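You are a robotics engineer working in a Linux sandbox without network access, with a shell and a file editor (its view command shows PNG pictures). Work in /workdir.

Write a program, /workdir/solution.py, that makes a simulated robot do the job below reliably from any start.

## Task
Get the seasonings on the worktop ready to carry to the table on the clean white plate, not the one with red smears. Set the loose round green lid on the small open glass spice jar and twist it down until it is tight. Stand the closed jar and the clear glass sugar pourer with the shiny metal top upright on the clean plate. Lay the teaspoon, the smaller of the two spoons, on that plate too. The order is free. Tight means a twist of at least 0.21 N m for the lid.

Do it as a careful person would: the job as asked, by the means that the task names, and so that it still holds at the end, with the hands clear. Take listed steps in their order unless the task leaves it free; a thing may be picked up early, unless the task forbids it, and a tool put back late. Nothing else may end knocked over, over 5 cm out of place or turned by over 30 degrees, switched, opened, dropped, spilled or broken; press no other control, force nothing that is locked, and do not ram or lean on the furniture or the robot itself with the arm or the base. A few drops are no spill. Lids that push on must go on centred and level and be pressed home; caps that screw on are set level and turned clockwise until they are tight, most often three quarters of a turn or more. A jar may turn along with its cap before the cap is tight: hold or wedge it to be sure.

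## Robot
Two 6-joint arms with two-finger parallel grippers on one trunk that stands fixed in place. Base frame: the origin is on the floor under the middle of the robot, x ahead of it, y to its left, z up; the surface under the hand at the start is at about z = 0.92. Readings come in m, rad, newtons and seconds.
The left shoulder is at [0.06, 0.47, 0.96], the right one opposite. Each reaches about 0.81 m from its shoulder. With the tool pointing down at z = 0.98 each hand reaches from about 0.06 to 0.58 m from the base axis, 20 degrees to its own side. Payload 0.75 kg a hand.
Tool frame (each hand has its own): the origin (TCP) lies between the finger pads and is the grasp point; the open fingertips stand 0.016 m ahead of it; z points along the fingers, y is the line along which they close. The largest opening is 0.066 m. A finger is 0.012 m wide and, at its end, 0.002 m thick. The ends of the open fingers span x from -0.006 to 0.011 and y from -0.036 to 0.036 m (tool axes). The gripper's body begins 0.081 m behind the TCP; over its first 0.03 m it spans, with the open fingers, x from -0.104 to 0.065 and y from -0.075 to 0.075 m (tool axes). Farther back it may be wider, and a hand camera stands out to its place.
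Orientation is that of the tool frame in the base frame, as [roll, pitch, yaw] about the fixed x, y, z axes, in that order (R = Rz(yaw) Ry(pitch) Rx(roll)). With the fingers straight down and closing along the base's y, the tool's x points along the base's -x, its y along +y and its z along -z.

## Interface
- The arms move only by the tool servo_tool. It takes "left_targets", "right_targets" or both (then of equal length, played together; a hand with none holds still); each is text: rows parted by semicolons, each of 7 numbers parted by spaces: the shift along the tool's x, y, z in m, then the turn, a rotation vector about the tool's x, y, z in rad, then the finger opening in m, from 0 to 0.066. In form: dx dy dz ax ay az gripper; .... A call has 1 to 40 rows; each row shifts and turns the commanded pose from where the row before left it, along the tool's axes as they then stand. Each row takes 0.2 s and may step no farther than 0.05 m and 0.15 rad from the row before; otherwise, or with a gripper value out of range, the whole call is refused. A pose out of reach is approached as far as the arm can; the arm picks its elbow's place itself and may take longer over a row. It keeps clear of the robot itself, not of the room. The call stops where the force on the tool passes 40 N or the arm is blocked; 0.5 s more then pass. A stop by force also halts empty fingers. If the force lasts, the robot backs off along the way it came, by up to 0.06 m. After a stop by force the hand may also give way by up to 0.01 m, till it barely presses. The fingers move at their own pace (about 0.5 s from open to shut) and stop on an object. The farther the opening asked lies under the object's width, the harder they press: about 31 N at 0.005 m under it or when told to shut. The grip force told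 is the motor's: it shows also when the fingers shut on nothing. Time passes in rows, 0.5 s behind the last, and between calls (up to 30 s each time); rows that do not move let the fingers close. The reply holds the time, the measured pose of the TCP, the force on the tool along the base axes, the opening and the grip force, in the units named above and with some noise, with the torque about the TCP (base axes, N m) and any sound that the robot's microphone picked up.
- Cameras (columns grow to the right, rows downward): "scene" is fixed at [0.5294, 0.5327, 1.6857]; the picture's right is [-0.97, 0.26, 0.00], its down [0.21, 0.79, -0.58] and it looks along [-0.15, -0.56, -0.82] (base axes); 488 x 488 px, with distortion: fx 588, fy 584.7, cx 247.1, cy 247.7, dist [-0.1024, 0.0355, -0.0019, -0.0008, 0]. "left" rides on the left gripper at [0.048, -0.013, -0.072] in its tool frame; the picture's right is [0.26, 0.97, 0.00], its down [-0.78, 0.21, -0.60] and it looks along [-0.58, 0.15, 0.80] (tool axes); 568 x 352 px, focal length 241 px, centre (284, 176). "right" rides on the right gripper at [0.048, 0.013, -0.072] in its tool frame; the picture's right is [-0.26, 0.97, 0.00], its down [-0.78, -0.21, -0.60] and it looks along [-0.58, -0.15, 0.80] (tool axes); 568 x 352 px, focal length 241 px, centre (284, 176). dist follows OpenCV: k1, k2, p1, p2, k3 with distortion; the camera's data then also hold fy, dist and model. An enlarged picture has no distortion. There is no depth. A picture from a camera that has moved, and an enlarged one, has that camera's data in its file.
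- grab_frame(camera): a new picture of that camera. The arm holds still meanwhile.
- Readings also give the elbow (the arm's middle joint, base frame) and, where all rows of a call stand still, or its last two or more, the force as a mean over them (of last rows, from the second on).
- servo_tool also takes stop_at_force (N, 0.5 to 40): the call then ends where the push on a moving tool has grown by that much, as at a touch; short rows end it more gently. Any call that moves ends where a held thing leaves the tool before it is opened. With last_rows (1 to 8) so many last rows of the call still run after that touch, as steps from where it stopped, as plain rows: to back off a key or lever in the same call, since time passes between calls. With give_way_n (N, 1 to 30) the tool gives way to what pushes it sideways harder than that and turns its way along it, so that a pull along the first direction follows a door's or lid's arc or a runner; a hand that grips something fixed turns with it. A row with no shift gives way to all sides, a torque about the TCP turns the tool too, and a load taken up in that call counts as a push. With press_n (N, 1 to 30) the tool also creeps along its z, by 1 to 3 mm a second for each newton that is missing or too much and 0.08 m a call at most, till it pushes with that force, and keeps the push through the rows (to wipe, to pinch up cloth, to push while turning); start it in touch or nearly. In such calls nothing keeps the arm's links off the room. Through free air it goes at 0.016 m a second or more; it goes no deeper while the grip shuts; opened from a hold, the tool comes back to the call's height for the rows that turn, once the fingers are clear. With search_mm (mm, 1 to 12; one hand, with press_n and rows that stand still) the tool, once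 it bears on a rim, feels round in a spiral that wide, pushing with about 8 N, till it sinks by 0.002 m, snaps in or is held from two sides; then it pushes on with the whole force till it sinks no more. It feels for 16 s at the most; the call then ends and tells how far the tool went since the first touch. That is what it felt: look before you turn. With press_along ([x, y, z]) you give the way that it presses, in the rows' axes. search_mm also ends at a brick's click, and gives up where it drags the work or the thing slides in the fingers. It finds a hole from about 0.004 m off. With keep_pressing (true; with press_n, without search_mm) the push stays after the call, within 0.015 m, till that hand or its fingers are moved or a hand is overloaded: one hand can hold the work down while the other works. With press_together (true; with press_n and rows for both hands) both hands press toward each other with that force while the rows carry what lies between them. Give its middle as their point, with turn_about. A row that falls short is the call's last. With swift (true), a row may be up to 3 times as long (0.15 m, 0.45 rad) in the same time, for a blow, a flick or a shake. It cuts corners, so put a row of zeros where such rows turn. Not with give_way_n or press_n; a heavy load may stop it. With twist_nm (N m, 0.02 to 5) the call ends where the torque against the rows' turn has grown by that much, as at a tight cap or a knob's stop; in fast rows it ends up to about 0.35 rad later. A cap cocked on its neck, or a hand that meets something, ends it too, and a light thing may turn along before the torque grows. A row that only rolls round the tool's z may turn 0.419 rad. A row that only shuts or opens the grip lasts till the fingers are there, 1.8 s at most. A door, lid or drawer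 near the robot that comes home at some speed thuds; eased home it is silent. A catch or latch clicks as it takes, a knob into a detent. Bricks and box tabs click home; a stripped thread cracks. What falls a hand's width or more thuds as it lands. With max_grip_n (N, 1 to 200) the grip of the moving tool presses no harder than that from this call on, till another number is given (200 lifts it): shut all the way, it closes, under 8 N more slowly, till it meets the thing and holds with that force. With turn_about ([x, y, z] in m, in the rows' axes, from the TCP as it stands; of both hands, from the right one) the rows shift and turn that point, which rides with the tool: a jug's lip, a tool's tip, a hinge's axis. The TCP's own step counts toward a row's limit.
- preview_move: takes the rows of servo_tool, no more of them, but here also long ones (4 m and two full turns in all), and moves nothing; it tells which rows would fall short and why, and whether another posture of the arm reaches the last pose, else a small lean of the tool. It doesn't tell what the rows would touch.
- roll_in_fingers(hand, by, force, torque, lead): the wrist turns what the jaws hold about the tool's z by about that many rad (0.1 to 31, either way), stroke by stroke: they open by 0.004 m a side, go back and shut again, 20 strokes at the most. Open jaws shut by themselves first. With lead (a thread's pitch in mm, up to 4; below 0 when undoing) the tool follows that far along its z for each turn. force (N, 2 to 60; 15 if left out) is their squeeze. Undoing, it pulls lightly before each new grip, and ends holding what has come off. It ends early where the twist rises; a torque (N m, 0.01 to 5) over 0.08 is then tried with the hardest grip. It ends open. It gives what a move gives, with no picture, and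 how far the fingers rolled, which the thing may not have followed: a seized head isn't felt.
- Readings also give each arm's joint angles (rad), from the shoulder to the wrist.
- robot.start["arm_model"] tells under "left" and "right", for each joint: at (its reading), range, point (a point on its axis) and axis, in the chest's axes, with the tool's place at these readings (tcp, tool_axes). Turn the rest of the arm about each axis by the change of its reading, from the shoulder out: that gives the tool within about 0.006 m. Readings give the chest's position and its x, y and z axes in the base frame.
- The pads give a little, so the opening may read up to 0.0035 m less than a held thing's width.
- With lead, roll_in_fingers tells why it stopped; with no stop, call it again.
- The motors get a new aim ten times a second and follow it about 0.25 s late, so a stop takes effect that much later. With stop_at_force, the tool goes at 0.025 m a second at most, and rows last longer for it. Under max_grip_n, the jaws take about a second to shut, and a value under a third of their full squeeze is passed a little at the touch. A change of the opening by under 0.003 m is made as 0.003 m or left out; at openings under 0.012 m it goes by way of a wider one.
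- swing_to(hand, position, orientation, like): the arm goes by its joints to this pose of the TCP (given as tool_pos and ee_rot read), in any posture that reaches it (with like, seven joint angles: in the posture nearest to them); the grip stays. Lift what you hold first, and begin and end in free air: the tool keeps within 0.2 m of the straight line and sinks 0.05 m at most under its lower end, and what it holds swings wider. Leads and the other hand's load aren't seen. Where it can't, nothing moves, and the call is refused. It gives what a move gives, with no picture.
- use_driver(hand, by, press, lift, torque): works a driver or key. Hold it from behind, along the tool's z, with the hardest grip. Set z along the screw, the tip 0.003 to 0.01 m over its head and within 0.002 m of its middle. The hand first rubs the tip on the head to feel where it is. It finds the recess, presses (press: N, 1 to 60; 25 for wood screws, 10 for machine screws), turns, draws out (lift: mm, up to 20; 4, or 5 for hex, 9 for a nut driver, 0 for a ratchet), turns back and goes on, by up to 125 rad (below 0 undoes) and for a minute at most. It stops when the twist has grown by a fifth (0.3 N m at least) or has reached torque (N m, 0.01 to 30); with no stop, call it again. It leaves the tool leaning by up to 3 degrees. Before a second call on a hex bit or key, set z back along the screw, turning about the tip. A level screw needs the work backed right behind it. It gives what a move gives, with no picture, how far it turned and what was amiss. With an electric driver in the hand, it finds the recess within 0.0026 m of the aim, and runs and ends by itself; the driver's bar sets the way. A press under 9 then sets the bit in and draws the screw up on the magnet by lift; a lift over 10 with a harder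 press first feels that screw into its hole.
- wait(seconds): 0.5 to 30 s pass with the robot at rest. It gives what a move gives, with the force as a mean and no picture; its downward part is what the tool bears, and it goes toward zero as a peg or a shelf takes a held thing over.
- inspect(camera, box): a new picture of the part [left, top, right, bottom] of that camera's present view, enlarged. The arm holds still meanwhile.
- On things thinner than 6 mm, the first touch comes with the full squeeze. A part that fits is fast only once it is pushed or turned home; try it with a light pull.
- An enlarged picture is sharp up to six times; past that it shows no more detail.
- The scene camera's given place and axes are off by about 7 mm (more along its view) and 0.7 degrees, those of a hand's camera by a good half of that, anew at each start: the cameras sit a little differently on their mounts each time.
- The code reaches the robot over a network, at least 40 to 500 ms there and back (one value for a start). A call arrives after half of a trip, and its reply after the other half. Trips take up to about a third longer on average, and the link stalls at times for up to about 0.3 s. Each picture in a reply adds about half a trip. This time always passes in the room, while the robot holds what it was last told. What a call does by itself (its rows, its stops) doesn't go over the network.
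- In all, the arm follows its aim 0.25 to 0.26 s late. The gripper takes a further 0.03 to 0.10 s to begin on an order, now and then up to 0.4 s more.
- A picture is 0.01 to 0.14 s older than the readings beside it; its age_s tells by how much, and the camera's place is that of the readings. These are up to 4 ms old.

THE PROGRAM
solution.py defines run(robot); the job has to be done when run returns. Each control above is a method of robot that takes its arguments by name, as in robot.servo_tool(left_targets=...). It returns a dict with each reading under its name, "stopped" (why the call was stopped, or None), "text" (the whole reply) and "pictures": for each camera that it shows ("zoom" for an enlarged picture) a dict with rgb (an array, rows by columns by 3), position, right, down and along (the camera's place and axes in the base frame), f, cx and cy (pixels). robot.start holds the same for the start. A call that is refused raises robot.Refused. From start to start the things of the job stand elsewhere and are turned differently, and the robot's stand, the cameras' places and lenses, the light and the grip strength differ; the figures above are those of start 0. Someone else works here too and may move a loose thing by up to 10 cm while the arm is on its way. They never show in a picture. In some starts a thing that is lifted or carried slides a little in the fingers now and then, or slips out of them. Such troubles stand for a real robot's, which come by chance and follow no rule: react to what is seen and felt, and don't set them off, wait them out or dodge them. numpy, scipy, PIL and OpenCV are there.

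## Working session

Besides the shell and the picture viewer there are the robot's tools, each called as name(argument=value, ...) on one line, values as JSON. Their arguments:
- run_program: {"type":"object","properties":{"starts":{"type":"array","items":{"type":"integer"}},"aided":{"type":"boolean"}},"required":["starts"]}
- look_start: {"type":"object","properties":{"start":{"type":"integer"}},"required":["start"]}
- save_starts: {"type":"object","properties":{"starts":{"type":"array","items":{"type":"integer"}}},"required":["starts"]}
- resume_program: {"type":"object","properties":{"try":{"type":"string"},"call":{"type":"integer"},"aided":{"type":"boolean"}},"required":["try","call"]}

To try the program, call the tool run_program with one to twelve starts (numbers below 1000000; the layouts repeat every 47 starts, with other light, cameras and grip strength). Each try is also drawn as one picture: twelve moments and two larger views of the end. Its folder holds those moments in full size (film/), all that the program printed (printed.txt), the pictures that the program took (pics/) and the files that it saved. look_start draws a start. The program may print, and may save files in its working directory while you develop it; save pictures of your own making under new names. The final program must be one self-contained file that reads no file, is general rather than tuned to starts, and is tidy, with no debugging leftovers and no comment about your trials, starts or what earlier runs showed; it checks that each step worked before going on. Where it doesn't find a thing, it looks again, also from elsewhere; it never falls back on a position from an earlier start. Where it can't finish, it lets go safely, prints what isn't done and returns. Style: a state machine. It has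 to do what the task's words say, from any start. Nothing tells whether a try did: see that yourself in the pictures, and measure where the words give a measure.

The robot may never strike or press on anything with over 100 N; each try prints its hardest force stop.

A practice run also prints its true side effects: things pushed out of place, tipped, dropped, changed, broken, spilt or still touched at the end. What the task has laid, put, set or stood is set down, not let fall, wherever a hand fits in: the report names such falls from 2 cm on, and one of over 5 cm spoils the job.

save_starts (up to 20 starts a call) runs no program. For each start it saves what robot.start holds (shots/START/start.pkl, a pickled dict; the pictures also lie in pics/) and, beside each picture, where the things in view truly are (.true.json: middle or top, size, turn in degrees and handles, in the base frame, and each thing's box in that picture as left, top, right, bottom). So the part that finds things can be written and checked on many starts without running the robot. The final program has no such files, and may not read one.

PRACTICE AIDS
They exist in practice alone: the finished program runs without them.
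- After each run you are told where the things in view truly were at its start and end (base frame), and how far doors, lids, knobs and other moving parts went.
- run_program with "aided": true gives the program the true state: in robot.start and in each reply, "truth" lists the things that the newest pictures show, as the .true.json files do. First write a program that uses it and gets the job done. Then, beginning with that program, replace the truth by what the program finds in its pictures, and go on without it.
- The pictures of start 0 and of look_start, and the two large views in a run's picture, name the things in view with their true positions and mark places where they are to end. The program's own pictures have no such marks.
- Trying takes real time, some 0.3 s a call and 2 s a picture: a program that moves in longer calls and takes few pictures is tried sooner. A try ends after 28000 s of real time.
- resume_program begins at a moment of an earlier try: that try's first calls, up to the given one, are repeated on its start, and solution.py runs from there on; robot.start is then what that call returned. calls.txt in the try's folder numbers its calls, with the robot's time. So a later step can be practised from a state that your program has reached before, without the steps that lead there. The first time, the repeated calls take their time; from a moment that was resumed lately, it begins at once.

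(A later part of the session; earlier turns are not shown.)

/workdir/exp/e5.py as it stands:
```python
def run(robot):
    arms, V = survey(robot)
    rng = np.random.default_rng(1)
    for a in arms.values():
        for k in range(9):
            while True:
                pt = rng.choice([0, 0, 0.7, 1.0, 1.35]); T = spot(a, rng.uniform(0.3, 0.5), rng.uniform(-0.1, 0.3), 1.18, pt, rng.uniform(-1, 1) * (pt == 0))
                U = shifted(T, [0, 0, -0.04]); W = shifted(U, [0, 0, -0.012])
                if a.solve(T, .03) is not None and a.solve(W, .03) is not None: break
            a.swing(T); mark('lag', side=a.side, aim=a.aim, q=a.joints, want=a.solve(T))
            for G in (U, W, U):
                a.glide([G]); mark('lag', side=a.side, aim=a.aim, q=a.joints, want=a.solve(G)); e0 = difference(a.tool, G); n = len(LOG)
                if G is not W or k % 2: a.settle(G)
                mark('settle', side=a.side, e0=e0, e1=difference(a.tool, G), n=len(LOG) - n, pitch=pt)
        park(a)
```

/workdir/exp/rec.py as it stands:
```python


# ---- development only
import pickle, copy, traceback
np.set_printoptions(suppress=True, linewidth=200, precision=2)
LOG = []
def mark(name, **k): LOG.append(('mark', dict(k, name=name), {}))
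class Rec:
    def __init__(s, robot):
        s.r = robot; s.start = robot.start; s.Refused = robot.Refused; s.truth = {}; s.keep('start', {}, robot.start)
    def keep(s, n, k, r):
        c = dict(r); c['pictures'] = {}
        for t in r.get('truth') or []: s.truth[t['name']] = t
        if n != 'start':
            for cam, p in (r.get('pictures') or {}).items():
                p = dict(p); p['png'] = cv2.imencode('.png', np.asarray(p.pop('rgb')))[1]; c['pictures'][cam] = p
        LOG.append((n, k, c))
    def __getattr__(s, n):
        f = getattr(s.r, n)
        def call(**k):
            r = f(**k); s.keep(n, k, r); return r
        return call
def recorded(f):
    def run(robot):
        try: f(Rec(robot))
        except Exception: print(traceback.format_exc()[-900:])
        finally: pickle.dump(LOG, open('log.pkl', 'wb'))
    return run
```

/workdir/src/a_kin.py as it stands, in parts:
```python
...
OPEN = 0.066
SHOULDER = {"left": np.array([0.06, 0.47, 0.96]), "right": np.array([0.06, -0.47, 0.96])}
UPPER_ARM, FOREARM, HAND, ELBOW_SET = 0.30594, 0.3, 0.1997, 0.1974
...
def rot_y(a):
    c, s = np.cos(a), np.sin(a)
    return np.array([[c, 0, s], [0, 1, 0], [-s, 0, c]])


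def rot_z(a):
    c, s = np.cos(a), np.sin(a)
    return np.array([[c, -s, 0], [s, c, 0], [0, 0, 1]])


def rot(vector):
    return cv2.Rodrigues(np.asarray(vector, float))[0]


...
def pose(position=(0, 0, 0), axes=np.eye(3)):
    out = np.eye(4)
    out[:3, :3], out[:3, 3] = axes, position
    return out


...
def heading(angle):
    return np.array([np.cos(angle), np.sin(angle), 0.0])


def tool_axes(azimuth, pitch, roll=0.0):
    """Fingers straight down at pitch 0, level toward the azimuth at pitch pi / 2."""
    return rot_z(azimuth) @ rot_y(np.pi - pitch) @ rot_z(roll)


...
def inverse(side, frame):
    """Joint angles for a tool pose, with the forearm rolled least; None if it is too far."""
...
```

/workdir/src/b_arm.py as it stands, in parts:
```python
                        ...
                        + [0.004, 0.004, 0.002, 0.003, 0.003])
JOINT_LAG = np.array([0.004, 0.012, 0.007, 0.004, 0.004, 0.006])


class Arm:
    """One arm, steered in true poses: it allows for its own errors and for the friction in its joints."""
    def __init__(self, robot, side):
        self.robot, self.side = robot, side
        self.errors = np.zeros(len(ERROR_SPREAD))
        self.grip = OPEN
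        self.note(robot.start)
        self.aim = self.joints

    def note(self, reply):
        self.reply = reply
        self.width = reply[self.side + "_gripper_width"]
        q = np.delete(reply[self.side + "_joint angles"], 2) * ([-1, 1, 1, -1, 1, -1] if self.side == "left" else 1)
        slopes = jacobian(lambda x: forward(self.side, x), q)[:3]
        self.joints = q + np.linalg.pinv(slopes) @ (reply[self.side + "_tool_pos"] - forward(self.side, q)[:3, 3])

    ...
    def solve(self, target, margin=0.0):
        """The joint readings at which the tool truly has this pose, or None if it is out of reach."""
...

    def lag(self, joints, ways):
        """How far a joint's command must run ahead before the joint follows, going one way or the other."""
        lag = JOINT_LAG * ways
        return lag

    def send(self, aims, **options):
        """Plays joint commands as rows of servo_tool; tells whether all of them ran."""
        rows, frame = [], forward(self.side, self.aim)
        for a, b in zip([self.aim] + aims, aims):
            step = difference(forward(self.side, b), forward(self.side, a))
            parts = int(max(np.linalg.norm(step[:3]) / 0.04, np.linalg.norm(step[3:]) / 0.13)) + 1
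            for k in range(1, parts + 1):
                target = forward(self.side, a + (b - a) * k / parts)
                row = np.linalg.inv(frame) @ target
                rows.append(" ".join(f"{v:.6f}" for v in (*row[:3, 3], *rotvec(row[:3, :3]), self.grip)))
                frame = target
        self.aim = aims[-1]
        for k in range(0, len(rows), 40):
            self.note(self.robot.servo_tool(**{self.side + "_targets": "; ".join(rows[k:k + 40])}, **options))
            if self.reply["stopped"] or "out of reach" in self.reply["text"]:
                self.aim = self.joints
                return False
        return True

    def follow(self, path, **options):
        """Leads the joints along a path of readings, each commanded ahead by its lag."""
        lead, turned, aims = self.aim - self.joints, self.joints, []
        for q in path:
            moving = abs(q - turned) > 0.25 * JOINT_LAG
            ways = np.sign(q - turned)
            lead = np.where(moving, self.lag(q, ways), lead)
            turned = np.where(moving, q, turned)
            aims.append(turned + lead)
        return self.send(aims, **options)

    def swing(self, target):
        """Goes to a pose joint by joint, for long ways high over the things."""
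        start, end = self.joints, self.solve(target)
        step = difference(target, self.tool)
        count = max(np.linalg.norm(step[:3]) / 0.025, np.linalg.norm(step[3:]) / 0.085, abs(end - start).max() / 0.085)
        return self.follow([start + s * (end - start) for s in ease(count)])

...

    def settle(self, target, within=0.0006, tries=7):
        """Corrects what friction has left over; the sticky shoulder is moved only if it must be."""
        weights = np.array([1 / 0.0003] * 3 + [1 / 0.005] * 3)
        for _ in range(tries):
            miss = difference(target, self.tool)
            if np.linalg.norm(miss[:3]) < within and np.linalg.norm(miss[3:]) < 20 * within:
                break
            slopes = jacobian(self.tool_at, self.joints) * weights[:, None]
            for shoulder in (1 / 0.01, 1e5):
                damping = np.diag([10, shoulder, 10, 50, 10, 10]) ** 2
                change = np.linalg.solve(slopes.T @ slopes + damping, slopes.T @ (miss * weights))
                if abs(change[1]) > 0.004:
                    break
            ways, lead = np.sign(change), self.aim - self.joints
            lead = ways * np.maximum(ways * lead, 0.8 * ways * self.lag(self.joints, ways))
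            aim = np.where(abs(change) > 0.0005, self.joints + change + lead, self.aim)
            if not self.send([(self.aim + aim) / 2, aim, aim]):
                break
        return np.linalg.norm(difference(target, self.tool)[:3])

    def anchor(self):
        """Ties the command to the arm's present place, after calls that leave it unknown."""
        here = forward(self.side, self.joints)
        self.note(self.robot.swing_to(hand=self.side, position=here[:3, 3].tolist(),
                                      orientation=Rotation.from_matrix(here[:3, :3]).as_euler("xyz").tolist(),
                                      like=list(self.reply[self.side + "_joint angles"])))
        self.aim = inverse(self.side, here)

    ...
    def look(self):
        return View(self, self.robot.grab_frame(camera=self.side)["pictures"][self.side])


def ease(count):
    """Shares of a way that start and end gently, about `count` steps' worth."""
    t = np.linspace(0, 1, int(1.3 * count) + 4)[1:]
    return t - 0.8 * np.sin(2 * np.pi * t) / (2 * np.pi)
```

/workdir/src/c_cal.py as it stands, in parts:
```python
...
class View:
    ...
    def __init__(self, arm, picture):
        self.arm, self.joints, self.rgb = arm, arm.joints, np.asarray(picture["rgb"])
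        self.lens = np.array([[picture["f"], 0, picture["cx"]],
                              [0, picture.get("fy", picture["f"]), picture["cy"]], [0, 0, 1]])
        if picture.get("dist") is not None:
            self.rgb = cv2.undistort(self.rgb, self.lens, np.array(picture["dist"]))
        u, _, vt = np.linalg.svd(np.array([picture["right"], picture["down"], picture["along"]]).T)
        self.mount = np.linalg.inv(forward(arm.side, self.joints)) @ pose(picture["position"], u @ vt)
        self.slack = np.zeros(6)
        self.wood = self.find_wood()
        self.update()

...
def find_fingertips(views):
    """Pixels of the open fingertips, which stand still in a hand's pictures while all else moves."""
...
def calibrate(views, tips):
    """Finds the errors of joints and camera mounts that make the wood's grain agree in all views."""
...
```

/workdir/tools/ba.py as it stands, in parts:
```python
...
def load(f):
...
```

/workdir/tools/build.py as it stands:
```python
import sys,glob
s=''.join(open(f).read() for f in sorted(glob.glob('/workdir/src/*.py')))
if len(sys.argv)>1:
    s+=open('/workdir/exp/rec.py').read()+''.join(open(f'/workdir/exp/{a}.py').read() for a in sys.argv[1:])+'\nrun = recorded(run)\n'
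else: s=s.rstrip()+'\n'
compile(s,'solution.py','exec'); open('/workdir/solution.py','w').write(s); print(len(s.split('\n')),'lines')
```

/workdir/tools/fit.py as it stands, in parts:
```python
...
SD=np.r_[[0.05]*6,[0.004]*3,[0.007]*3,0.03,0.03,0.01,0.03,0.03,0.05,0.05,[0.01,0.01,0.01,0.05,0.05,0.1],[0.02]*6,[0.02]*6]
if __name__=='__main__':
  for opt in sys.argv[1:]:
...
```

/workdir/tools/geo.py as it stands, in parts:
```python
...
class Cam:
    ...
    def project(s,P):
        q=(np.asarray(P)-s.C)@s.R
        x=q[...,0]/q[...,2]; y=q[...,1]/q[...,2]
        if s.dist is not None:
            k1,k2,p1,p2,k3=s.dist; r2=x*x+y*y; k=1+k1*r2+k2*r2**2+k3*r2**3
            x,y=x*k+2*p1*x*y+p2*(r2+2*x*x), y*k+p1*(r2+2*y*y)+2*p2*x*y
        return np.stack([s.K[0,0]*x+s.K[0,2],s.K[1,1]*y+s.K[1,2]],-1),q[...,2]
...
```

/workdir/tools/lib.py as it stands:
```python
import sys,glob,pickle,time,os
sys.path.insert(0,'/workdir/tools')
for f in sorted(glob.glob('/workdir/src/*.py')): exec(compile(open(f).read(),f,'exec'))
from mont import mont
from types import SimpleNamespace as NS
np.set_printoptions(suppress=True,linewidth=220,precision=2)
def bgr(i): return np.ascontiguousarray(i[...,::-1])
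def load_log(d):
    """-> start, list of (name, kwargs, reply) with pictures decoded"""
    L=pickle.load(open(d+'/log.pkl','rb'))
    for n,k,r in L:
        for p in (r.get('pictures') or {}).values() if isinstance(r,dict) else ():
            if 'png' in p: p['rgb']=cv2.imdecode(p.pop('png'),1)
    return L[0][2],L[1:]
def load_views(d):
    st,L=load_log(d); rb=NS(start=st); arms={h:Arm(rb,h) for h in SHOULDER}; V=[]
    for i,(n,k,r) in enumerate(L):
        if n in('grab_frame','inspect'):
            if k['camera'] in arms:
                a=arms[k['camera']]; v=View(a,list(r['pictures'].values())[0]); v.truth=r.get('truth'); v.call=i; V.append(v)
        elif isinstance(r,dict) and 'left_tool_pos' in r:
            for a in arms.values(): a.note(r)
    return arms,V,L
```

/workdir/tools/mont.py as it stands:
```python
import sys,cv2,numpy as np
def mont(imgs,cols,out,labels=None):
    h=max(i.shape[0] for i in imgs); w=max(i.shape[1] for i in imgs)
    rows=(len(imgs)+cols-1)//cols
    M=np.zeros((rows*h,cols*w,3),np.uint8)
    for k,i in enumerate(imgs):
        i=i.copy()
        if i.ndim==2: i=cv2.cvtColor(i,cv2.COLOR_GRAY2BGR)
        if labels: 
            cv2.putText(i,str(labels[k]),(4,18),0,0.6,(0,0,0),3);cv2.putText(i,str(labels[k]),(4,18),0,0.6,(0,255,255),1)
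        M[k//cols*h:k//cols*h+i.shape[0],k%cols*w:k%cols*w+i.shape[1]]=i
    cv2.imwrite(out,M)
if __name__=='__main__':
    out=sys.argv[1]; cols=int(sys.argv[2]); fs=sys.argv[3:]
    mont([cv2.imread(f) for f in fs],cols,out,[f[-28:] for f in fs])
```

```bash
cd /workdir; python3 - <<'E'
exec(open('/workdir/tools/lib.py').read())
a=Arm(NS(start=pickle.load(open('shots/0/start.pkl','rb'))),'left')
P=[0,.15,.3,.5,.7,.9,1.1,1.3,1.45]; print('pitch',P)
for z in (.935,.98,1.03,1.06,1.1,1.13,1.16,1.2):
    o=[]
    for pt in P:
        R=[r for r in np.arange(.1,.85,.005) if a.solve(pose([.06+r,.47,z],tool_axes(0,pt)),0.03) is not None]
        o.append('%.2f-%.2f'%(min(R),max(R)) if R else '    -    ')
    print(z,*o)
E
```

```text
pitch [0, 0.15, 0.3, 0.5, 0.7, 0.9, 1.1, 1.3, 1.45]
0.935 0.10-0.58 0.10-0.61 0.10-0.64 0.10-0.68 0.19-0.72 0.26-0.75 0.31-0.78 0.34-0.79 0.34-0.80
0.98 0.10-0.56 0.10-0.59 0.10-0.62 0.10-0.67 0.13-0.71 0.16-0.74 0.27-0.77 0.32-0.79 0.34-0.80
1.03 0.10-0.54 0.10-0.57 0.10-0.60 0.10-0.65 0.13-0.69 0.16-0.73 0.18-0.76 0.27-0.78 0.31-0.79
1.06 0.10-0.52 0.10-0.56 0.10-0.59 0.10-0.63 0.13-0.68 0.16-0.72 0.18-0.75 0.20-0.78 0.27-0.79
1.1 0.10-0.50 0.10-0.53 0.10-0.56 0.10-0.61 0.13-0.66 0.16-0.70 0.18-0.74 0.20-0.76 0.20-0.78
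1.13 0.10-0.47 0.10-0.51 0.10-0.54 0.10-0.59 0.13-0.64 0.16-0.68 0.18-0.72 0.20-0.75 0.20-0.77
1.16 0.10-0.44 0.10-0.48 0.10-0.52 0.10-0.57 0.13-0.62 0.16-0.67 0.18-0.71 0.20-0.74 0.20-0.76
1.2 0.17-0.36 0.10-0.44 0.10-0.48 0.10-0.53 0.13-0.59 0.16-0.64 0.18-0.68 0.20-0.72 0.20-0.74
```

```bash
cd /workdir; cat > exp/sv.py <<'E'
SURVEY = [(0.45, 0.32, 1.19, 0.0, -0.6), (0.57, 0.45, 1.13, 0.0, -1.6), (0.9, 0.43, 1.19, 0.15, -0.6), (1.05, 0.50, 1.13, 0.17, 0.0), (0.85, 0.52, 1.19, 0.5, 0.4),
          (0.75, 0.58, 1.13, 0.5, -0.2), (0.75, 0.46, 1.12, 0.0, 0.6), (0.5, 0.42, 1.19, 0.15, 1.2), (0.7, 0.36, 1.12, 0.6, 0.0)]
def spot(arm, az, r, z, pitch, roll):
    s = 1 if arm.side == 'left' else -1
    p = SHOULDER[arm.side] + r * heading(-s * az); p[2] = z
    return pose(p, tool_axes(-s * az, pitch, s * roll))
def park(arm): arm.swing(spot(arm, 0.1, 0.2, 1.17, 0.2, 0))
def survey(robot):
    arms = {h: Arm(robot, h) for h in SHOULDER}; V = []
    for a in arms.values(): a.anchor(); park(a)
    for a in arms.values():
        for s in SURVEY:
            T = spot(a, *s)
            if a.solve(T) is None: print('skip', s); continue
            a.swing(T); mark('lag', side=a.side, aim=a.aim, q=a.joints, want=a.solve(T)); V.append(a.look())
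        park(a)
    return arms, V
E
sed -i 's/T = spot(a, rng.uniform(0.3, 0.5), rng.uniform(-0.1, 0.3), 1.18,/T = spot(a, rng.uniform(0.7, 1.1), rng.uniform(0.35, 0.72), 1.18,/' exp/e5.py; python3 tools/build.py sv e5
```

```text
525 lines
```

run_program(starts=[1,29], aided=true)

```text
start 1: the program ran to its end; ended at 618 s after 376 calls; force stops 0; side effects: none; picture: runs/007_start1/film.png
truly, at the start (base frame, m): teaspoon middle [0.423, -0.038, 0.927], turned 7.0 degrees; side plate middle [0.369, 0.21, 0.93], turned -153.0 degrees; spice jar middle [0.491, -0.134, 0.97], turned -125.0 degrees; sugar pourer middle [0.602, 0.049, 0.987], turned 172.0 degrees; lid middle [0.43, -0.25, 0.929], turned -90.0 degrees; coffee tin lid middle [0.605, -0.145, 0.988], turned -90.0 degrees; dishwasher tablet middle [0.547, -0.242, 0.931], turned -86.0 degrees; mug middle [0.598, 0.175, 0.967], turned 155.0 degrees; tumbler middle [0.555, 0.295, 0.966], turned -90.0 degrees; dishwasher tablet middle [0.546, -0.283, 0.931], turned -96.0 degrees; ground coffee tin middle [0.605, -0.145, 0.955], turned -90.0 degrees; tablet dish middle [0.565, -0.28, 0.934], turned -90.0 degrees; dishwasher tablet middle [0.585, -0.26, 0.931], turned -82.0 degrees; dishwasher tablet middle [0.582, -0.312, 0.931], turned -102.0 degrees
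truly, at the end (base frame, m): teaspoon middle [0.423, -0.038, 0.927], turned 7.0 degrees; side plate middle [0.369, 0.21, 0.93], turned -153.0 degrees; spice jar middle [0.491, -0.134, 0.97], turned -125.0 degrees; sugar pourer middle [0.602, 0.049, 0.987], turned 172.0 degrees; spoon middle [0.35, 0.55, 0.929], turned -90.0 degrees; lid middle [0.43, -0.25, 0.929], turned -90.0 degrees; mug middle [0.565, 0.485, 0.967], turned -55.0 degrees; dish brush middle [0.55, -0.53, 0.94], turned -88.0 degrees; tumbler middle [0.555, 0.295, 0.966], turned -90.0 degrees; dishwasher tablet middle [0.546, -0.283, 0.931], turned -96.0 degrees; espresso cup middle [0.605, 0.39, 0.948], turned -140.0 degrees; dishwasher tablet middle [0.582, -0.312, 0.931], turned -102.0 degrees; tablet dish middle [0.565, -0.28, 0.934], turned -90.0 degrees; dishwasher tablet middle [0.547, -0.242, 0.931], turned -86.0 degrees; left hot plate heat dial middle [0.643, -0.39, 0.963], turned to 210.0 degrees (shut 210.0, open 0.0); dishwasher tablet middle [0.585, -0.26, 0.931], turned -82.0 degrees
truly, parts that move: left hot plate heat dial turns from 210 (shut) to 0 (open) degrees: 210 at the start, 210 to 210 on the way, 210 at the end; kitchen scale tare button slides from 0 (shut) to 2 (open) mm: -0 at the start, -0 to -0 on the way, -0 at the end; kettle switch turns from 0 (shut) to 14 (open) degrees: 0 at the start, 0 to 0 on the way, 0 at the end; kettle lid turns from 0 (shut) to 82 (open) degrees: -0 at the start, -0 to -0 on the way, -0 at the end; top drawer slides from 0 (shut) to 585 (open) mm: 0 at the start, 0 to 0 on the way, 0 at the end

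start 29: the program ran to its end; ended at 633 s after 397 calls; force stops 0; side effects: none; picture: runs/007_start29/film.png
truly, at the start (base frame, m): teaspoon middle [0.39, -0.016, 0.927], turned 117.0 degrees; side plate middle [0.417, 0.202, 0.93], turned -96.0 degrees; spice jar middle [0.506, -0.065, 0.97], turned -71.0 degrees; sugar pourer middle [0.67, 0.1, 0.987], turned -10.0 degrees; lid middle [0.48, -0.2, 0.929], turned -90.0 degrees; dishwasher tablet middle [0.597, -0.192, 0.931], turned -86.0 degrees; coffee tin lid middle [0.655, -0.095, 0.988], turned -90.0 degrees; dishwasher tablet middle [0.596, -0.233, 0.931], turned -96.0 degrees; tablet dish middle [0.615, -0.23, 0.934], turned -90.0 degrees; ground coffee tin middle [0.655, -0.095, 0.955], turned -90.0 degrees; dishwasher tablet middle [0.635, -0.21, 0.931], turned -82.0 degrees; tumbler middle [0.605, 0.345, 0.966], turned -90.0 degrees; mug middle [0.648, 0.225, 0.967], turned 155.0 degrees; dishwasher tablet middle [0.632, -0.262, 0.931], turned -102.0 degrees
truly, at the end (base frame, m): teaspoon middle [0.39, -0.016, 0.927], turned 117.0 degrees; side plate middle [0.417, 0.202, 0.93], turned -96.0 degrees; spice jar middle [0.506, -0.065, 0.97], turned -71.0 degrees; sugar pourer middle [0.67, 0.1, 0.987], turned -10.0 degrees; spoon middle [0.4, 0.6, 0.929], turned -90.0 degrees; lid middle [0.48, -0.2, 0.929], turned -90.0 degrees; dish brush middle [0.6, -0.48, 0.94], turned -88.0 degrees; mug middle [0.615, 0.535, 0.967], turned -55.0 degrees; tumbler middle [0.605, 0.345, 0.966], turned -90.0 degrees
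truly, parts that move: kitchen scale tare button slides from 0 (shut) to 2 (open) mm: -0 at the start, -0 to -0 on the way, -0 at the end; top drawer slides from 0 (shut) to 585 (open) mm: 0 at the start, 0 to 0 on the way, 0 at the end; kettle switch turns from 0 (shut) to 14 (open) degrees: 0 at the start, 0 to 0 on the way, 0 at the end; kettle lid turns from 0 (shut) to 82 (open) degrees: -0 at the start, -0 to -0 on the way, -0 at the end; left hot plate heat dial turns from 210 (shut) to 0 (open) degrees: 210 at the start, 210 to 210 on the way, 210 at the end
```

```bash
cd /workdir; cat > /tmp/t5.py <<'E'
exec(open('/workdir/tools/lib.py').read())
def tau(h,q):
    W=rot_z(q[0]); F=W@rot_y(q[1]+q[2]); G=F@rot_z(q[3]); R=G@rot_y(q[4])@rot_z(q[5]); S=SHOULDER[h]
    e=S+UPPER_ARM*(W@rot_y(q[1]+ELBOW_SET))[:,2]; w=e+FOREARM*F[:,2]; P=[S,S,e,w,w,w]; A=[W[:,2],W[:,1],W[:,1],F[:,2],G[:,1],R[:,2]]
    ms=[(0.8,P[1]+(P[2]-P[1])*0.67,1),(0.75,P[2]+(P[3]-P[2])*0.6,2),(0.85,P[3]+R@[-0.012,0,0.085],5)]
    return np.array([sum(m*np.cross(c-P[j],[0,0,-9.8])@A[j] for m,c,k in ms if k>=j) for j in range(6)])
for d in sys.argv[1:]:
    st,L=load_log(d)
    for h in SHOULDER:
        prev=None; D=[]; q=None
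        a=Arm(NS(start=st),h)
        for n,k,r in L:
            if n=='mark' and k['name']=='lag' and k['side']==h: D.append((k['q']-prev,k['aim']-k['q'],tau(h,k['q'])))
            elif 'left_tool_pos' in r: prev=a.joints; a.note(r)
        D=np.array(D); out=[]
        for j in range(6):
          for sg in (1,-1):
            k=D[:,0,j]*sg>0.008; t=D[k,2,j]
            if k.sum()<2: continue
            A=np.c_[np.ones(len(t)),t] if j in (1,2,4) else np.ones((len(t),1))
            x=np.linalg.lstsq(A,D[k,1,j]*1e3,rcond=None)[0]; out.append('%d%s %s r%.1f'%(j,'+-'[sg<0],x.round(1),np.std(A@x-D[k,1,j]*1e3)))
        print(h[0],' | '.join(out))
    S=[k for n,k,r in L if n=='mark' and k['name']=='settle']
    for k in S[:14]: print(k['pitch'],(k['e0']*1e3).round(1),(k['e1']*1e3).round(1),k['n'])
    print('n',np.bincount([k['n'] for k in S]),'final',np.percentile([np.linalg.norm(k['e1'][:3])*1e3 for k in S if k['n']],[50,90,100]))
E
python3 /tmp/t5.py runs/007_start1 runs/007_start29
```

```text
l 0+ [3.] r2.2 | 0- [-2.7] r2.3 | 1+ [ 9.6 -2.5] r3.0 | 1- [-14.1  -4.6] r1.9 | 2+ [22.9 -4.3] r2.9 | 2- [28.5 -9.4] r5.3 | 3+ [3.9] r55.0 | 3- [-0.4] r7.2 | 4+ [-2.5  1.9] r3.4 | 4- [-7.5 -5.7] r3.2 | 5+ [-6.3] r31.9 | 5- [-12.5] r50.2
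r 0+ [2.5] r1.7 | 0- [-2.3] r3.5 | 1+ [ 6.  -1.7] r2.6 | 1- [-7.9 -5. ] r1.6 | 2+ [10.2 -0.9] r3.2 | 2- [14.2 -5.5] r5.7 | 3+ [-8.6] r43.8 | 3- [15.9] r49.5 | 4+ [  1.3 -10.9] r2.7 | 4- [-7.9 -8.4] r4.8 | 5+ [-17.] r45.3 | 5- [-1.5] r27.7
0.7 [  1.8  -2.1 -10.   25.6  12.   -2. ] [ 0.3 -0.1  0.2 -1.4 -2.3 -1.1] 5
0.7 [ 0.1  1.3 -3.1  6.7  4.9  3.1] [ 0.1  1.3 -3.1  6.7  4.9  3.1] 0
0.7 [-1.4  2.2 -1.2  9.2  5.2 -0.5] [ -0.1  -0.5  -0.1 -10.2  -3.1  -0.3] 4
0.7 [  3.2  -2.1 -17.7  29.7  25.6  -3. ] [ 0.3  0.1  0.5 -0.6 -1.2 -2.7] 3
0.7 [-0.6  0.3 -2.5  8.9  6.9  6.7] [ 0.   0.2 -0.2  8.5  1.9  3.5] 6
0.7 [-1.2  1.4 -2.3  8.9  7.8  1.3] [-0.1 -0.   0.1  1.2 -0.   0.9] 3
0.0 [ 2.1 -3.1 -9.6 25.5 17.6  0.2] [ 0.2  1.7 -1.4  6.6 -1.5 -0.9] 7
0.0 [ 0.8 -0.1 -4.7 11.2  8.6  4.8] [ 0.8 -0.1 -4.7 11.2  8.6  4.8] 0
0.0 [ 0.7 -1.9 -6.8 17.5 13.  -2.5] [-0.1  0.4 -0.3  3.  -0.   6.1] 3
0.7 [  1.9  -2.5 -14.9  26.3  22.6   0.4] [-0.7  0.7 -2.3 -1.9  6.2  4.2] 7
0.7 [ 0.3  1.9 -0.6 10.1  0.1 -1.8] [-0.   0.1  0.1 -3.5 -6.7 -3.8] 7
0.7 [  0.7  -1.1 -10.3  18.3  19.3   1.9] [ 0.2  0.4 -0.1 -7.8  3.   1.4] 6
0.0 [  2.7  -4.2 -13.   32.4  24.4   3.6] [-0.3  0.1 -0.2 -2.4  0.3  1.2] 4
0.0 [ 0.  -1.8 -5.2 11.   9.6 -4.4] [ 0.  -1.8 -5.2 11.   9.6 -4.4] 0
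n [10  1  0  6  3  3  3 28] final [1.17 4.1  8.85]
l 0+ [0.6] r1.8 | 0- [-2.3] r1.9 | 1+ [ 3.4 -1.2] r2.9 | 1- [-24.3  -2.7] r4.2 | 2+ [-24.6   6.9] r5.8 | 2- [-12.1   0.5] r4.8 | 3+ [-8.5] r22.5 | 3- [2.5] r38.6 | 4+ [  4.3 -10.2] r5.0 | 4- [ -2.7 -15.4] r3.8 | 5+ [-1.1] r27.6 | 5- [1.2] r20.5
r 0+ [2.7] r1.6 | 0- [-1.5] r4.2 | 1+ [ 4.9 -2. ] r3.8 | 1- [-17.8  -4.3] r2.5 | 2+ [3.8 1.3] r5.8 | 2- [31.7 -8.3] r7.1 | 3+ [-33.2] r56.8 | 3- [13.] r58.5 | 4+ [-1.1 -7. ] r5.4 | 4- [-10.   -9.7] r5.4 | 5+ [8.4] r77.7 | 5- [14.1] r22.5
0.7 [  2.4  -1.2 -11.2  27.9  19.6   2.1] [-0.  -0.1 -0.5  0.9  4.5  2. ] 1
0.7 [-0.6  1.3 -4.2 11.   3.2 -4.6] [-0.6  1.3 -4.2 11.   3.2 -4.6] 0
0.7 [-1.4  1.6 -1.2  8.8  2.5  0.9] [-0.2  0.8 -1.9  2.9 -0.8  0.8] 7
0.7 [  3.7  -2.6 -19.3  31.5  26.2  -0.6] [ 0.5 -0.7 -6.2 16.5 14.1  0.9] 7
0.7 [ -0.3  -2.3 -12.2  19.1  20.4  -6.1] [-1.1  0.8 -2.1  4.7 -0.  -1.3] 7
0.7 [  2.   -0.1 -10.2  14.1  15.7  -0. ] [-0.3  0.4 -0.3  0.1 -6.8 -2.9] 7
0.0 [  4.1  -2.4 -10.2  27.5  14.6   4.7] [-0.4  0.2 -0.3  2.3 -1.   0. ] 2
0.0 [ 1.  -0.8 -6.1 12.3  6.9  3.4] [ 1.  -0.8 -6.1 12.3  6.9  3.4] 0
0.0 [-0.2  1.2  0.7  1.6  1.3 -1.2] [ 0.2 -0.2  0.1 -2.2 -5.7 -3.6] 6
0.7 [  2.6  -2.6 -15.5  36.1  19.9  -1.9] [ 1.4  0.2 -6.9 14.4 11.6 -3.5] 7
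0.7 [ 0.4 -0.8 -7.7 18.9 13.  -3.7] [-0.3  0.3 -0.5 -0.3  5.   2.1] 7
0.7 [ 2.7  1.9 -8.1 27.   6.4 -0.3] [ 0.1  0.2 -0.3  2.3  4.   0.8] 6
0.0 [  2.9  -4.7 -12.9  28.2  26.3  -0.1] [ 1.6 -1.5 -5.8 13.5  9.  -5.2] 7
0.0 [  3.1  -2.9 -11.9  22.2  20.4   0. ] [  3.1  -2.9 -11.9  22.2  20.4   0. ] 0
n [10  1  2  0  3  0  2 36] final [ 2.16  5.86 13.92]
```

```bash
cd /workdir; for d in runs/007_start1 runs/007_start29; do ls -l --time-style=full-iso $d | awk '{print $7,$9,$5}' | tr '\n' ';'; echo; ls -l --time-style=full-iso $d/pics | awk '{print $7,$9}' | sed -n '2p;8p;20p;$p' | tr '\n' ';'; echo; done; head -12 runs/007_start1/calls.txt | cut -c1-150; cat > /tmp/t6.py <<'E'
exec(open('/workdir/tools/lib.py').read())
def replay(d,h):
    st,L=load_log(d); a=Arm(NS(start=st),h); F=None; out=[]
    for n,k,r in L:
        if n=='swing_to' and k['hand']==h: F=pose(k['position'],Rotation.from_euler('xyz',k['orientation']).as_matrix())
        if n=='servo_tool' and h+'_targets' in k:
            rows=[np.array(x.split(),float) for x in k[h+'_targets'].split(';')]; A=[]
            for x in rows: F=F@pose(x[:3],rot(x[3:6])); A.append(inverse(h,F))
            q0=a.joints; t0=a.reply['clock']; a.note(r); out.append((np.array(A),q0,a.joints,r['clock']-t0,r))
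        elif 'left_tool_pos' in r: a.note(r)
    return out
if __name__=='__main__':
  O=replay('runs/007_start29','left')
  for A,q0,q,dt,r in O[14:62]:
    print('%2d %.1f'%(len(A),dt),'daim',((A[-1]-prev)*1e3).round()[[0,1,2,4]] if 'prev' in dir() else '','dq',((q-q0)*1e3).round(1)[[0,1,2,4]],'lead',((A[-1]-q)*1e3).round(1)[[0,1,2,4]]); prev=A[-1]
E
python3 /tmp/t6.py
```

```text
  ;00:00:00.000000000 calls.txt 8490;20:50:57.838446865 film 4096;00:00:00.000000000 film.png 1243986;20:50:29.902445687 log.pkl 6933510;20:39:15.672157974 pics 4096;20:37:19.135517041 printed.txt 0;20:37:18.849635576 solution.py 24294;
00:00:00.000000000 000_left.json;00:00:00.000000000 008_left.json;00:00:00.000000000 024_left.json;00:00:00.000000000 053_right.png;
  ;00:00:00.000000000 calls.txt 8972;20:50:59.538446937 film 4096;00:00:00.000000000 film.png 1320692;20:50:31.662445761 log.pkl 6927152;20:39:12.415568705 pics 4096;20:37:19.649305748 printed.txt 0;20:37:19.350890305 solution.py 24294;
00:00:00.000000000 000_left.json;00:00:00.000000000 008_left.json;00:00:00.000000000 024_left.json;00:00:00.000000000 053_right.png;
1 0.9 s swing_to
2 5.6 s servo_tool
3 6.5 s swing_to
4 11.5 s servo_tool
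5 14.6 s servo_tool
6 14.8 s grab_frame
7 19.2 s servo_tool
8 19.5 s grab_frame
9 25.0 s servo_tool
10 25.2 s grab_frame
11 28.9 s servo_tool
12 29.1 s grab_frame
 4 1.5 daim  dq [  0.3  -4.   52.6 -40.3] lead [ -3.5 -12.1  -1.7  -6. ]
 4 1.5 daim [  0.  -0. -57.  48.] dq [ -4.4   0.  -49.2  46.9] lead [  0.9 -12.1  -9.2  -5. ]
 3 1.3 daim [  5.   0.  16. -14.] dq [ 5.   0.6  2.3 -9. ] lead [  1.3 -12.8   4.6  -9.9]
 3 1.3 daim [ -6.  -0. -12.  -4.] dq [-0.7  0.7  0.7 -1.4] lead [ -4.1 -13.4  -8.3 -12.2]
 3 1.2 daim [-1. -0. -4. -1.] dq [-0.5 -0.4 -2.1 -0.6] lead [ -4.2 -13.  -10.  -12.3]
 3 1.4 daim [-0.  0. -1. -1.] dq [-2.  -0.1 -1.2 -6.4] lead [ -2.2 -12.9  -9.9  -6.9]
 3 1.3 daim [ 7. -0.  0. 15.] dq [ 0.9 -1.   0.3  7.6] lead [  3.9 -11.9 -10.2   0.7]
 3 1.4 daim [ 1. -0. 18. -9.] dq [ 3.7  0.5  4.8 -0.3] lead [  1.  -12.4   2.6  -7.8]
 3 1.3 daim [ -7.  -0. -12.  -3.] dq [-3.9  0.   0.1 -2. ] lead [ -2.  -12.4  -9.6  -9.2]
11 2.9 daim [ 262.  400. -555.  194.] dq [ 259.4  387.5 -544.2  179. ] lead [  1.1  -0.3 -20.6   5.4]
 6 1.9 daim [  -8.  -51.  187. -152.] dq [  -1.2   -8.4  165.2 -140.2] lead [ -5.5 -42.8   1.6  -6.8]
 3 1.3 daim [ -2. -31. -17.  14.] dq [ -2.7 -31.6  -7.6  15.8] lead [ -4.5 -42.2  -7.4  -8.6]
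 3 1.3 daim [  9.   0.  -0. -16.] dq [  4.   -2.3  -2.1 -19. ] lead [  0.1 -39.9  -5.3  -5.4]
 3 1.3 daim [-6. -0. 17. -2.] dq [-2.5 -2.8 16.9 -7.2] lead [ -3.9 -37.2  -4.7  -0.6]
 3 1.3 daim [-1.  0. -6. -5.] dq [-2.5 -0.1 -3.1  2. ] lead [ -2.  -37.1  -7.5  -7.2]
 3 1.2 daim [ 7. -0. -2. -4.] dq [ 3.1 -0.6 -3.7  1.5] lead [  2.  -36.5  -5.5 -12.8]
 3 1.3 daim [-6. 50. -5. 19.] dq [ 0.9 17.9 -1.3  5.5] lead [-5.3 -4.1 -9.3  0.8]
 3 1.3 daim [ -2. -18.  -6.   4.] dq [ -3.1   0.2 -10.1  12.6] lead [ -4.2 -22.1  -5.6  -7.9]
 3 1.3 daim [  0.  -8.  64. -51.] dq [ -0.9   0.2  57.4 -51.5] lead [ -3.3 -30.1   1.   -7.8]
 3 1.4 daim [  9. -17. -15.   0.] dq [ 6.9 -9.5  0.8 -5. ] lead [ -1.6 -37.6 -14.7  -2.8]
 3 1.3 daim [-6. -8. -8.  9.] dq [ -1.5  -3.9 -16.2  11.5] lead [ -6.4 -41.8  -6.5  -5.4]
 3 1.2 daim [-4. -4. 21. -9.] dq [-5.3 -4.1  9.7 -8.1] lead [ -4.7 -41.9   4.5  -6.5]
 3 1.3 daim [  9.  -0. -11.  -1.] dq [ 4.2 -0.7  0.1  0.3] lead [  0.6 -41.2  -7.1  -7.7]
 3 1.4 daim [-6. -0.  0. -3.] dq [-0.1 -0.8 -1.  -6.1] lead [ -5.4 -40.4  -6.1  -4.6]
 3 1.3 daim [-2.  0. 14.  9.] dq [-7.2 -1.9  9.6  5.2] lead [ -0.5 -38.4  -1.6  -0.8]
 3 1.3 daim [  8.  -0.  -8. -11.] dq [ 3.2 -0.1  0.3 -4.4] lead [  4.4 -38.3  -9.4  -7.5]
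 4 1.4 daim [  1.  58. -53.  56.] dq [  6.   21.  -47.2  43.8] lead [ -0.6  -1.6 -15.    4.4]
 3 1.3 daim [ -7. -21. -10.   3.] dq [ -2.3   1.1 -14.3  10.1] lead [ -5.  -23.4 -10.5  -2.4]
 3 1.3 daim [ -2. -13.  20.  -7.] dq [-3.6 -0.6  8.1 -3.4] lead [ -3.5 -36.3   1.3  -6.2]
 3 1.3 daim [  8. -13. -11.  -3.] dq [ 0.9 -5.7 -2.5  0.6] lead [  3.8 -43.6  -7.  -10. ]
 3 1.3 daim [ 0. -8. -1. -5.] dq [ 5.1 -8.3 -1.  -9.3] lead [ -1.4 -43.   -6.7  -5.8]
 3 1.3 daim [-6. -0. 14. 12.] dq [-3.9 -3.5  6.2  4.9] lead [ -3.5 -39.5   1.    0.8]
 3 1.3 daim [ -1.   0.   7. -15.] dq [-0.8 -0.7  4.3 -3.7] lead [ -3.4 -38.8   3.5 -10.3]
 3 1.3 daim [  0.   0. -10.  -9.] dq [-0.8 -0.3 -0.2 -7.6] lead [ -2.6 -38.5  -6.2 -11.6]
18 4.3 daim [ -96.   82. -347. 1035.] dq [ -95.3   48.6 -346.8 1022.4] lead [-2.8 -5.1 -6.7  1.1]
 6 1.9 daim [   8.  -80.  229. -166.] dq [   3.5  -45.3  215.1 -158.8] lead [  1.6 -40.1   6.9  -6.5]
 3 1.3 daim [ -7. -25. -16.  12.] dq [ -4.2 -29.    0.3   1.6] lead [ -1.4 -36.2  -9.6   4.2]
 3 1.3 daim [  7.   0.  16. -13.] dq [ 0.3  0.   1.7 -4.2] lead [  4.8 -36.2   4.6  -4.5]
 4 1.5 daim [  1.  15.  56. -43.] dq [  1.5  -1.   62.5 -48.8] lead [  3.9 -20.2  -2.4   0.8]
 4 1.5 daim [  0.   0. -69.  52.] dq [  1.8   0.2 -65.   52.9] lead [  2.1 -20.4  -6.7  -0.1]
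 3 1.2 daim [ -7.  -0.  15. -10.] dq [-3.4  0.4  5.1 -5.2] lead [ -1.6 -20.8   3.   -4.7]
 3 1.3 daim [  6.  -0. -12.  -1.] dq [-0.1 -1.  -0.5 -1.7] lead [  4.9 -19.8  -8.2  -3.9]
 3 1.3 daim [ 2.  0. -1. -1.] dq [ 3.8 -0.4 -1.9 -1.2] lead [  2.8 -19.4  -7.6  -3.4]
 3 1.3 daim [-8.  0. 14.  0.] dq [-1.7 -0.2  4.4 -0.9] lead [ -3.5 -19.2   2.4  -2.5]
 3 1.3 daim [  0.   0. -11.   0.] dq [-0.6 -0.1  0.2  0.2] lead [ -3.  -19.1  -8.8  -2.7]
 3 1.3 daim [-0. -0. -3. -0.] dq [-1.3  0.3 -3.9 -0.9] lead [ -1.7 -19.4  -8.   -1.9]
16 3.9 daim [  12.  -55.  115. -735.] dq [  10.6  -37.8  108.4 -731.3] lead [ -0.6 -36.6  -1.6  -5.3]
 5 1.7 daim [  -8.  -24.  164. -139.] dq [  -5.3  -18.3  154.5 -129.4] lead [ -2.8 -42.6   7.9 -15.1]
```

```bash
cd /workdir
python3 - <<'E'
s=open('src/b_arm.py').read()
s=s.replace('''JOINT_LAG = np.array([0.004, 0.012, 0.007, 0.004, 0.004, 0.006])
''','''# How far a joint's command runs ahead of it when it turns forward and backward: a part from
# friction alone (rad) and a part that grows with the weight it bears (rad per N m).
LAG_FORWARD = np.array([[0.002, 0.006, 0.006, 0, 0.001, 0], [0, -0.0019, -0.0008, 0, -0.007, 0]])
LAG_BACKWARD = np.array([[-0.002, -0.016, 0.0, 0, -0.007, 0], [0, -0.0042, -0.0022, 0, -0.009, 0]])
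LEAST_TURN = np.array([0.001, 0.004, 0.001, 0, 0.001, 0])
''')
a=s.index('    def lag('); b=s.index('    def send(')
s=s[:a]+'''    def lag(self, q, ways):
        """How far the commands must run ahead before the joints follow, each going its way."""
        arms = np.sin([q[1] + ELBOW_SET, q[1] + q[2], q[1] + q[2] + q[4]])
        shares = arms * (np.array([6.4, 3.8, 0.7]) + 9.8 * self.load * np.array([UPPER_ARM, FOREARM, HAND]))
        torque = np.array([0, shares.sum(), shares[1:].sum(), 0, shares[2], 0])
        return np.where(ways > 0, LAG_FORWARD[0] + LAG_FORWARD[1] * torque, LAG_BACKWARD[0] + LAG_BACKWARD[1] * torque)

'''+s[b:]
s=s.replace("        self.grip = OPEN\n","        self.grip, self.load = OPEN, 0.0\n")
s=s.replace("moving = abs(q - turned) > 0.25 * JOINT_LAG","moving = abs(q - turned) >= LEAST_TURN")
s=s.replace("def settle(self, target, within=0.0006, tries=7):","def settle(self, target, within=0.0013, tries=5):")
s=s.replace("< 20 * within:","< 12 * within:")
s=s.replace('''            ways, lead = np.sign(change), self.aim - self.joints
            lead = ways * np.maximum(ways * lead, 0.8 * ways * self.lag(self.joints, ways))
            aim = np.where(abs(change) > 0.0005, self.joints + change + lead, self.aim)
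            if not self.send([(self.aim + aim) / 2, aim, aim]):''','''            ways = np.sign(change)
            slack = np.maximum(ways * (self.joints + self.lag(self.joints, ways) - self.aim) - LEAST_TURN / 2, 0)
            aim = self.aim + np.where(abs(change) >= LEAST_TURN, change + ways * slack * (LEAST_TURN > 0), 0)
            if not self.send([aim, aim]):''')
s=s.replace("np.linalg.norm(step[:3]) / 0.025, np.linalg.norm(step[3:]) / 0.085, abs(end - start).max() / 0.085","np.linalg.norm(step[:3]) / 0.028, np.linalg.norm(step[3:]) / 0.1, abs(end - start).max() / 0.1")
s=s.replace("int(max(np.linalg.norm(step[:3]) / 0.04, np.linalg.norm(step[3:]) / 0.13)) + 1","int(max(np.linalg.norm(step[:3]) / 0.046, np.linalg.norm(step[3:]) / 0.142)) + 1")
s=s.replace("int(1.3 * count) + 4","int(1.3 * count) + 3")
open('src/b_arm.py','w').write(s)
E
cat > /tmp/t7.py <<'E'
exec(open('/workdir/tools/lib.py').read())
for d in sys.argv[1:]:
    arms,V,L=load_views(d); t0=time.time()
    tips={a:find_fingertips([v for v in V if v.arm is a]) for a in arms.values()}
    sh,pairs=calibrate(V,tips); print(d,'share',sh,'t',time.time()-t0,'pairs',len(pairs),sum(len(p[2]) for p in pairs.values()))
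    for a in arms.values():
        print(a.side,(a.errors*1e3).round(1)); S=np.array([v.slack for v in V if v.arm is a])*1e3; print('  slack rms',np.sqrt((S**2).mean(0)))
mont([cv2.resize(bgr(v.rgb),None,fx=0.7,fy=0.7,interpolation=cv2.INTER_AREA) for v in V],4,'view/a.png',[str(i) for i in range(len(V))])
E
python3 /tmp/t7.py runs/007_start1 runs/007_start29
```

```text
runs/007_start1 share 0.9974393733996084 t 13.336382389068604 pairs 139 6639
left [  4.1   1.3  -1.5  -3.  -15.1  53.6   4.5   3.2  -1.4  -0.7   6.8   0.3   0.2  -0.5  -1.2   3.   -0.7   1.   -0.2   1.2]
  slack rms [0.11 0.08 0.16 0.35 0.3  0.58]
right [ 16.9  -3.3 -13.9 -44.9 -41.1   7.8   0.4   2.3   0.6  -5.9   1.3  -1.3  -0.5   0.1  -1.   -3.    0.7  -2.8  -0.3   9.7]
  slack rms [0.21 0.12 0.18 0.65 0.29 0.37]
runs/007_start29 share 0.9969343065693431 t 13.76571774482727 pairs 137 6850
left [  2.4  -4.6  -4.4  -6.    5.2 -20.4  -2.3  -0.    8.4  -1.7   1.9  -0.4   0.    0.2  -0.4   2.2  -0.6  -0.9  -1.    6. ]
  slack rms [0.11 0.11 0.09 0.2  0.35 0.62]
right [  2.3  -9.6  -0.7  -8.1 -21.9 -55.4  -4.4   1.4   6.7  -7.5   0.8  -2.1  -0.9   0.6  -0.6  -2.2   0.6  -2.2  -1.1   6.2]
  slack rms [0.16 0.11 0.13 0.4  0.25 0.27]
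```

View /workdir/view/a.png

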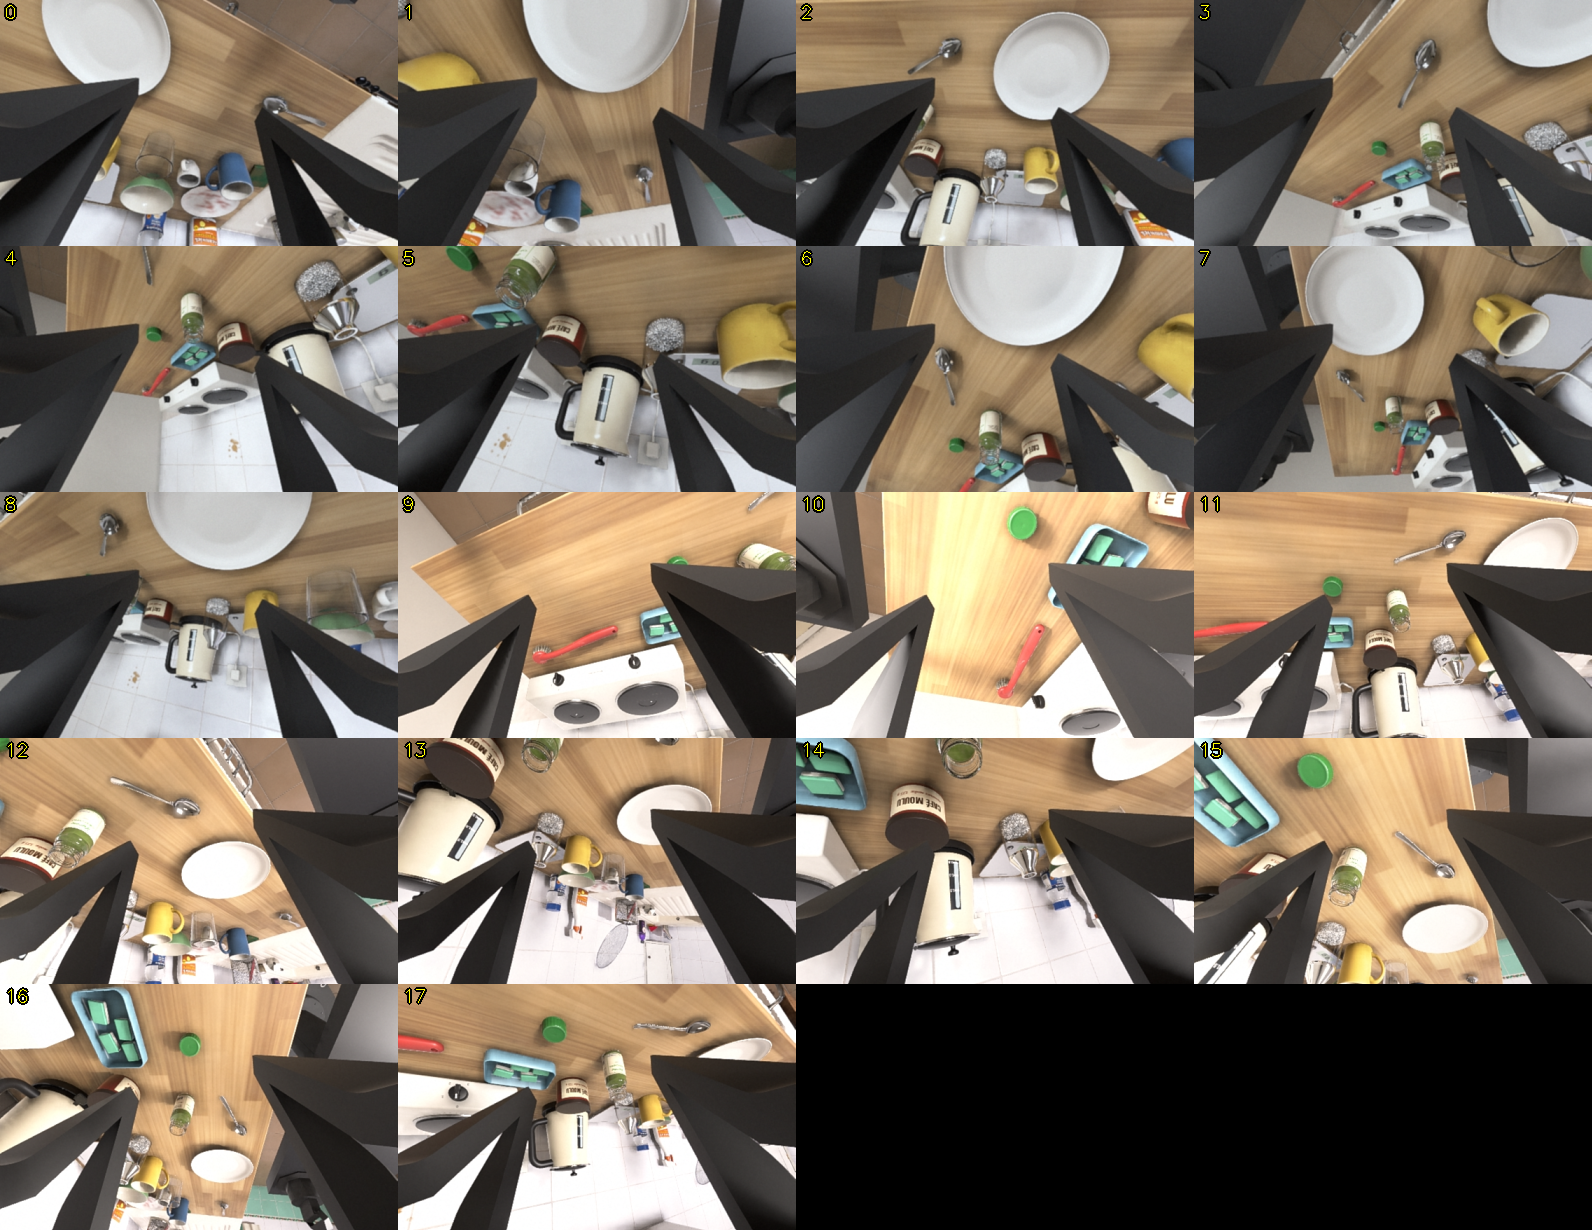

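```bash
cd /workdir; cat > /tmp/t8.py <<'E'
import sys,json; sys.path.insert(0,'/workdir/tools')
from geo import *; from mont import mont
def cam(n):
    j=json.load(open(f'/workdir/runs/003_start0/pics/{n}.json')); j['rgb']=cv2.imread(f'/workdir/runs/003_start0/pics/{n}.png'); return Cam(j)
def draw(n,xy,rings,anchor,sc=1.6):
    c=cam(n); im=cv2.resize(c.rgb,None,fx=sc,fy=sc,interpolation=cv2.INTER_CUBIC); t=np.linspace(0,2*np.pi,60)
    off=np.array(anchor[1])-c.project(np.array([*xy,0.92+anchor[0]]))[0]
    for r,z in rings:
        P=np.c_[xy[0]+r*np.cos(t),xy[1]+r*np.sin(t),0*t+0.92+z]; uv=(c.project(P)[0]+off+0.5)*sc
        for p in uv: cv2.circle(im,tuple(p.round().astype(int)),1,(255,0,255),-1)
    return im
ims=[draw('001_zoom',(0.455,-0.022),[(0.0215,0.002),(0.0215,0.072),(0.017,0.083),(0.0165,0.1),(0.0135,0.1)],(0.1,(261,167))),
draw('002_zoom',(0.57,0.005),[(0.0135,0.135),(0.0135,0.123),(0.030,0.097),(0.034,0.06),(0.034,0.01)],(0.135,(230,123))),
draw('003_zoom',(0.43,-0.25),[(0.0195,0),(0.0185,0.018)],(0.018,(262,259))),
draw('005_zoom',(0.361,0.231),[(0.1,0.02),(0.054,0.004)],(0.02,(259,251)))]
mont(ims,2,'view/a.png')
E
python3 /tmp/t8.py
```

```text
(no output)
```

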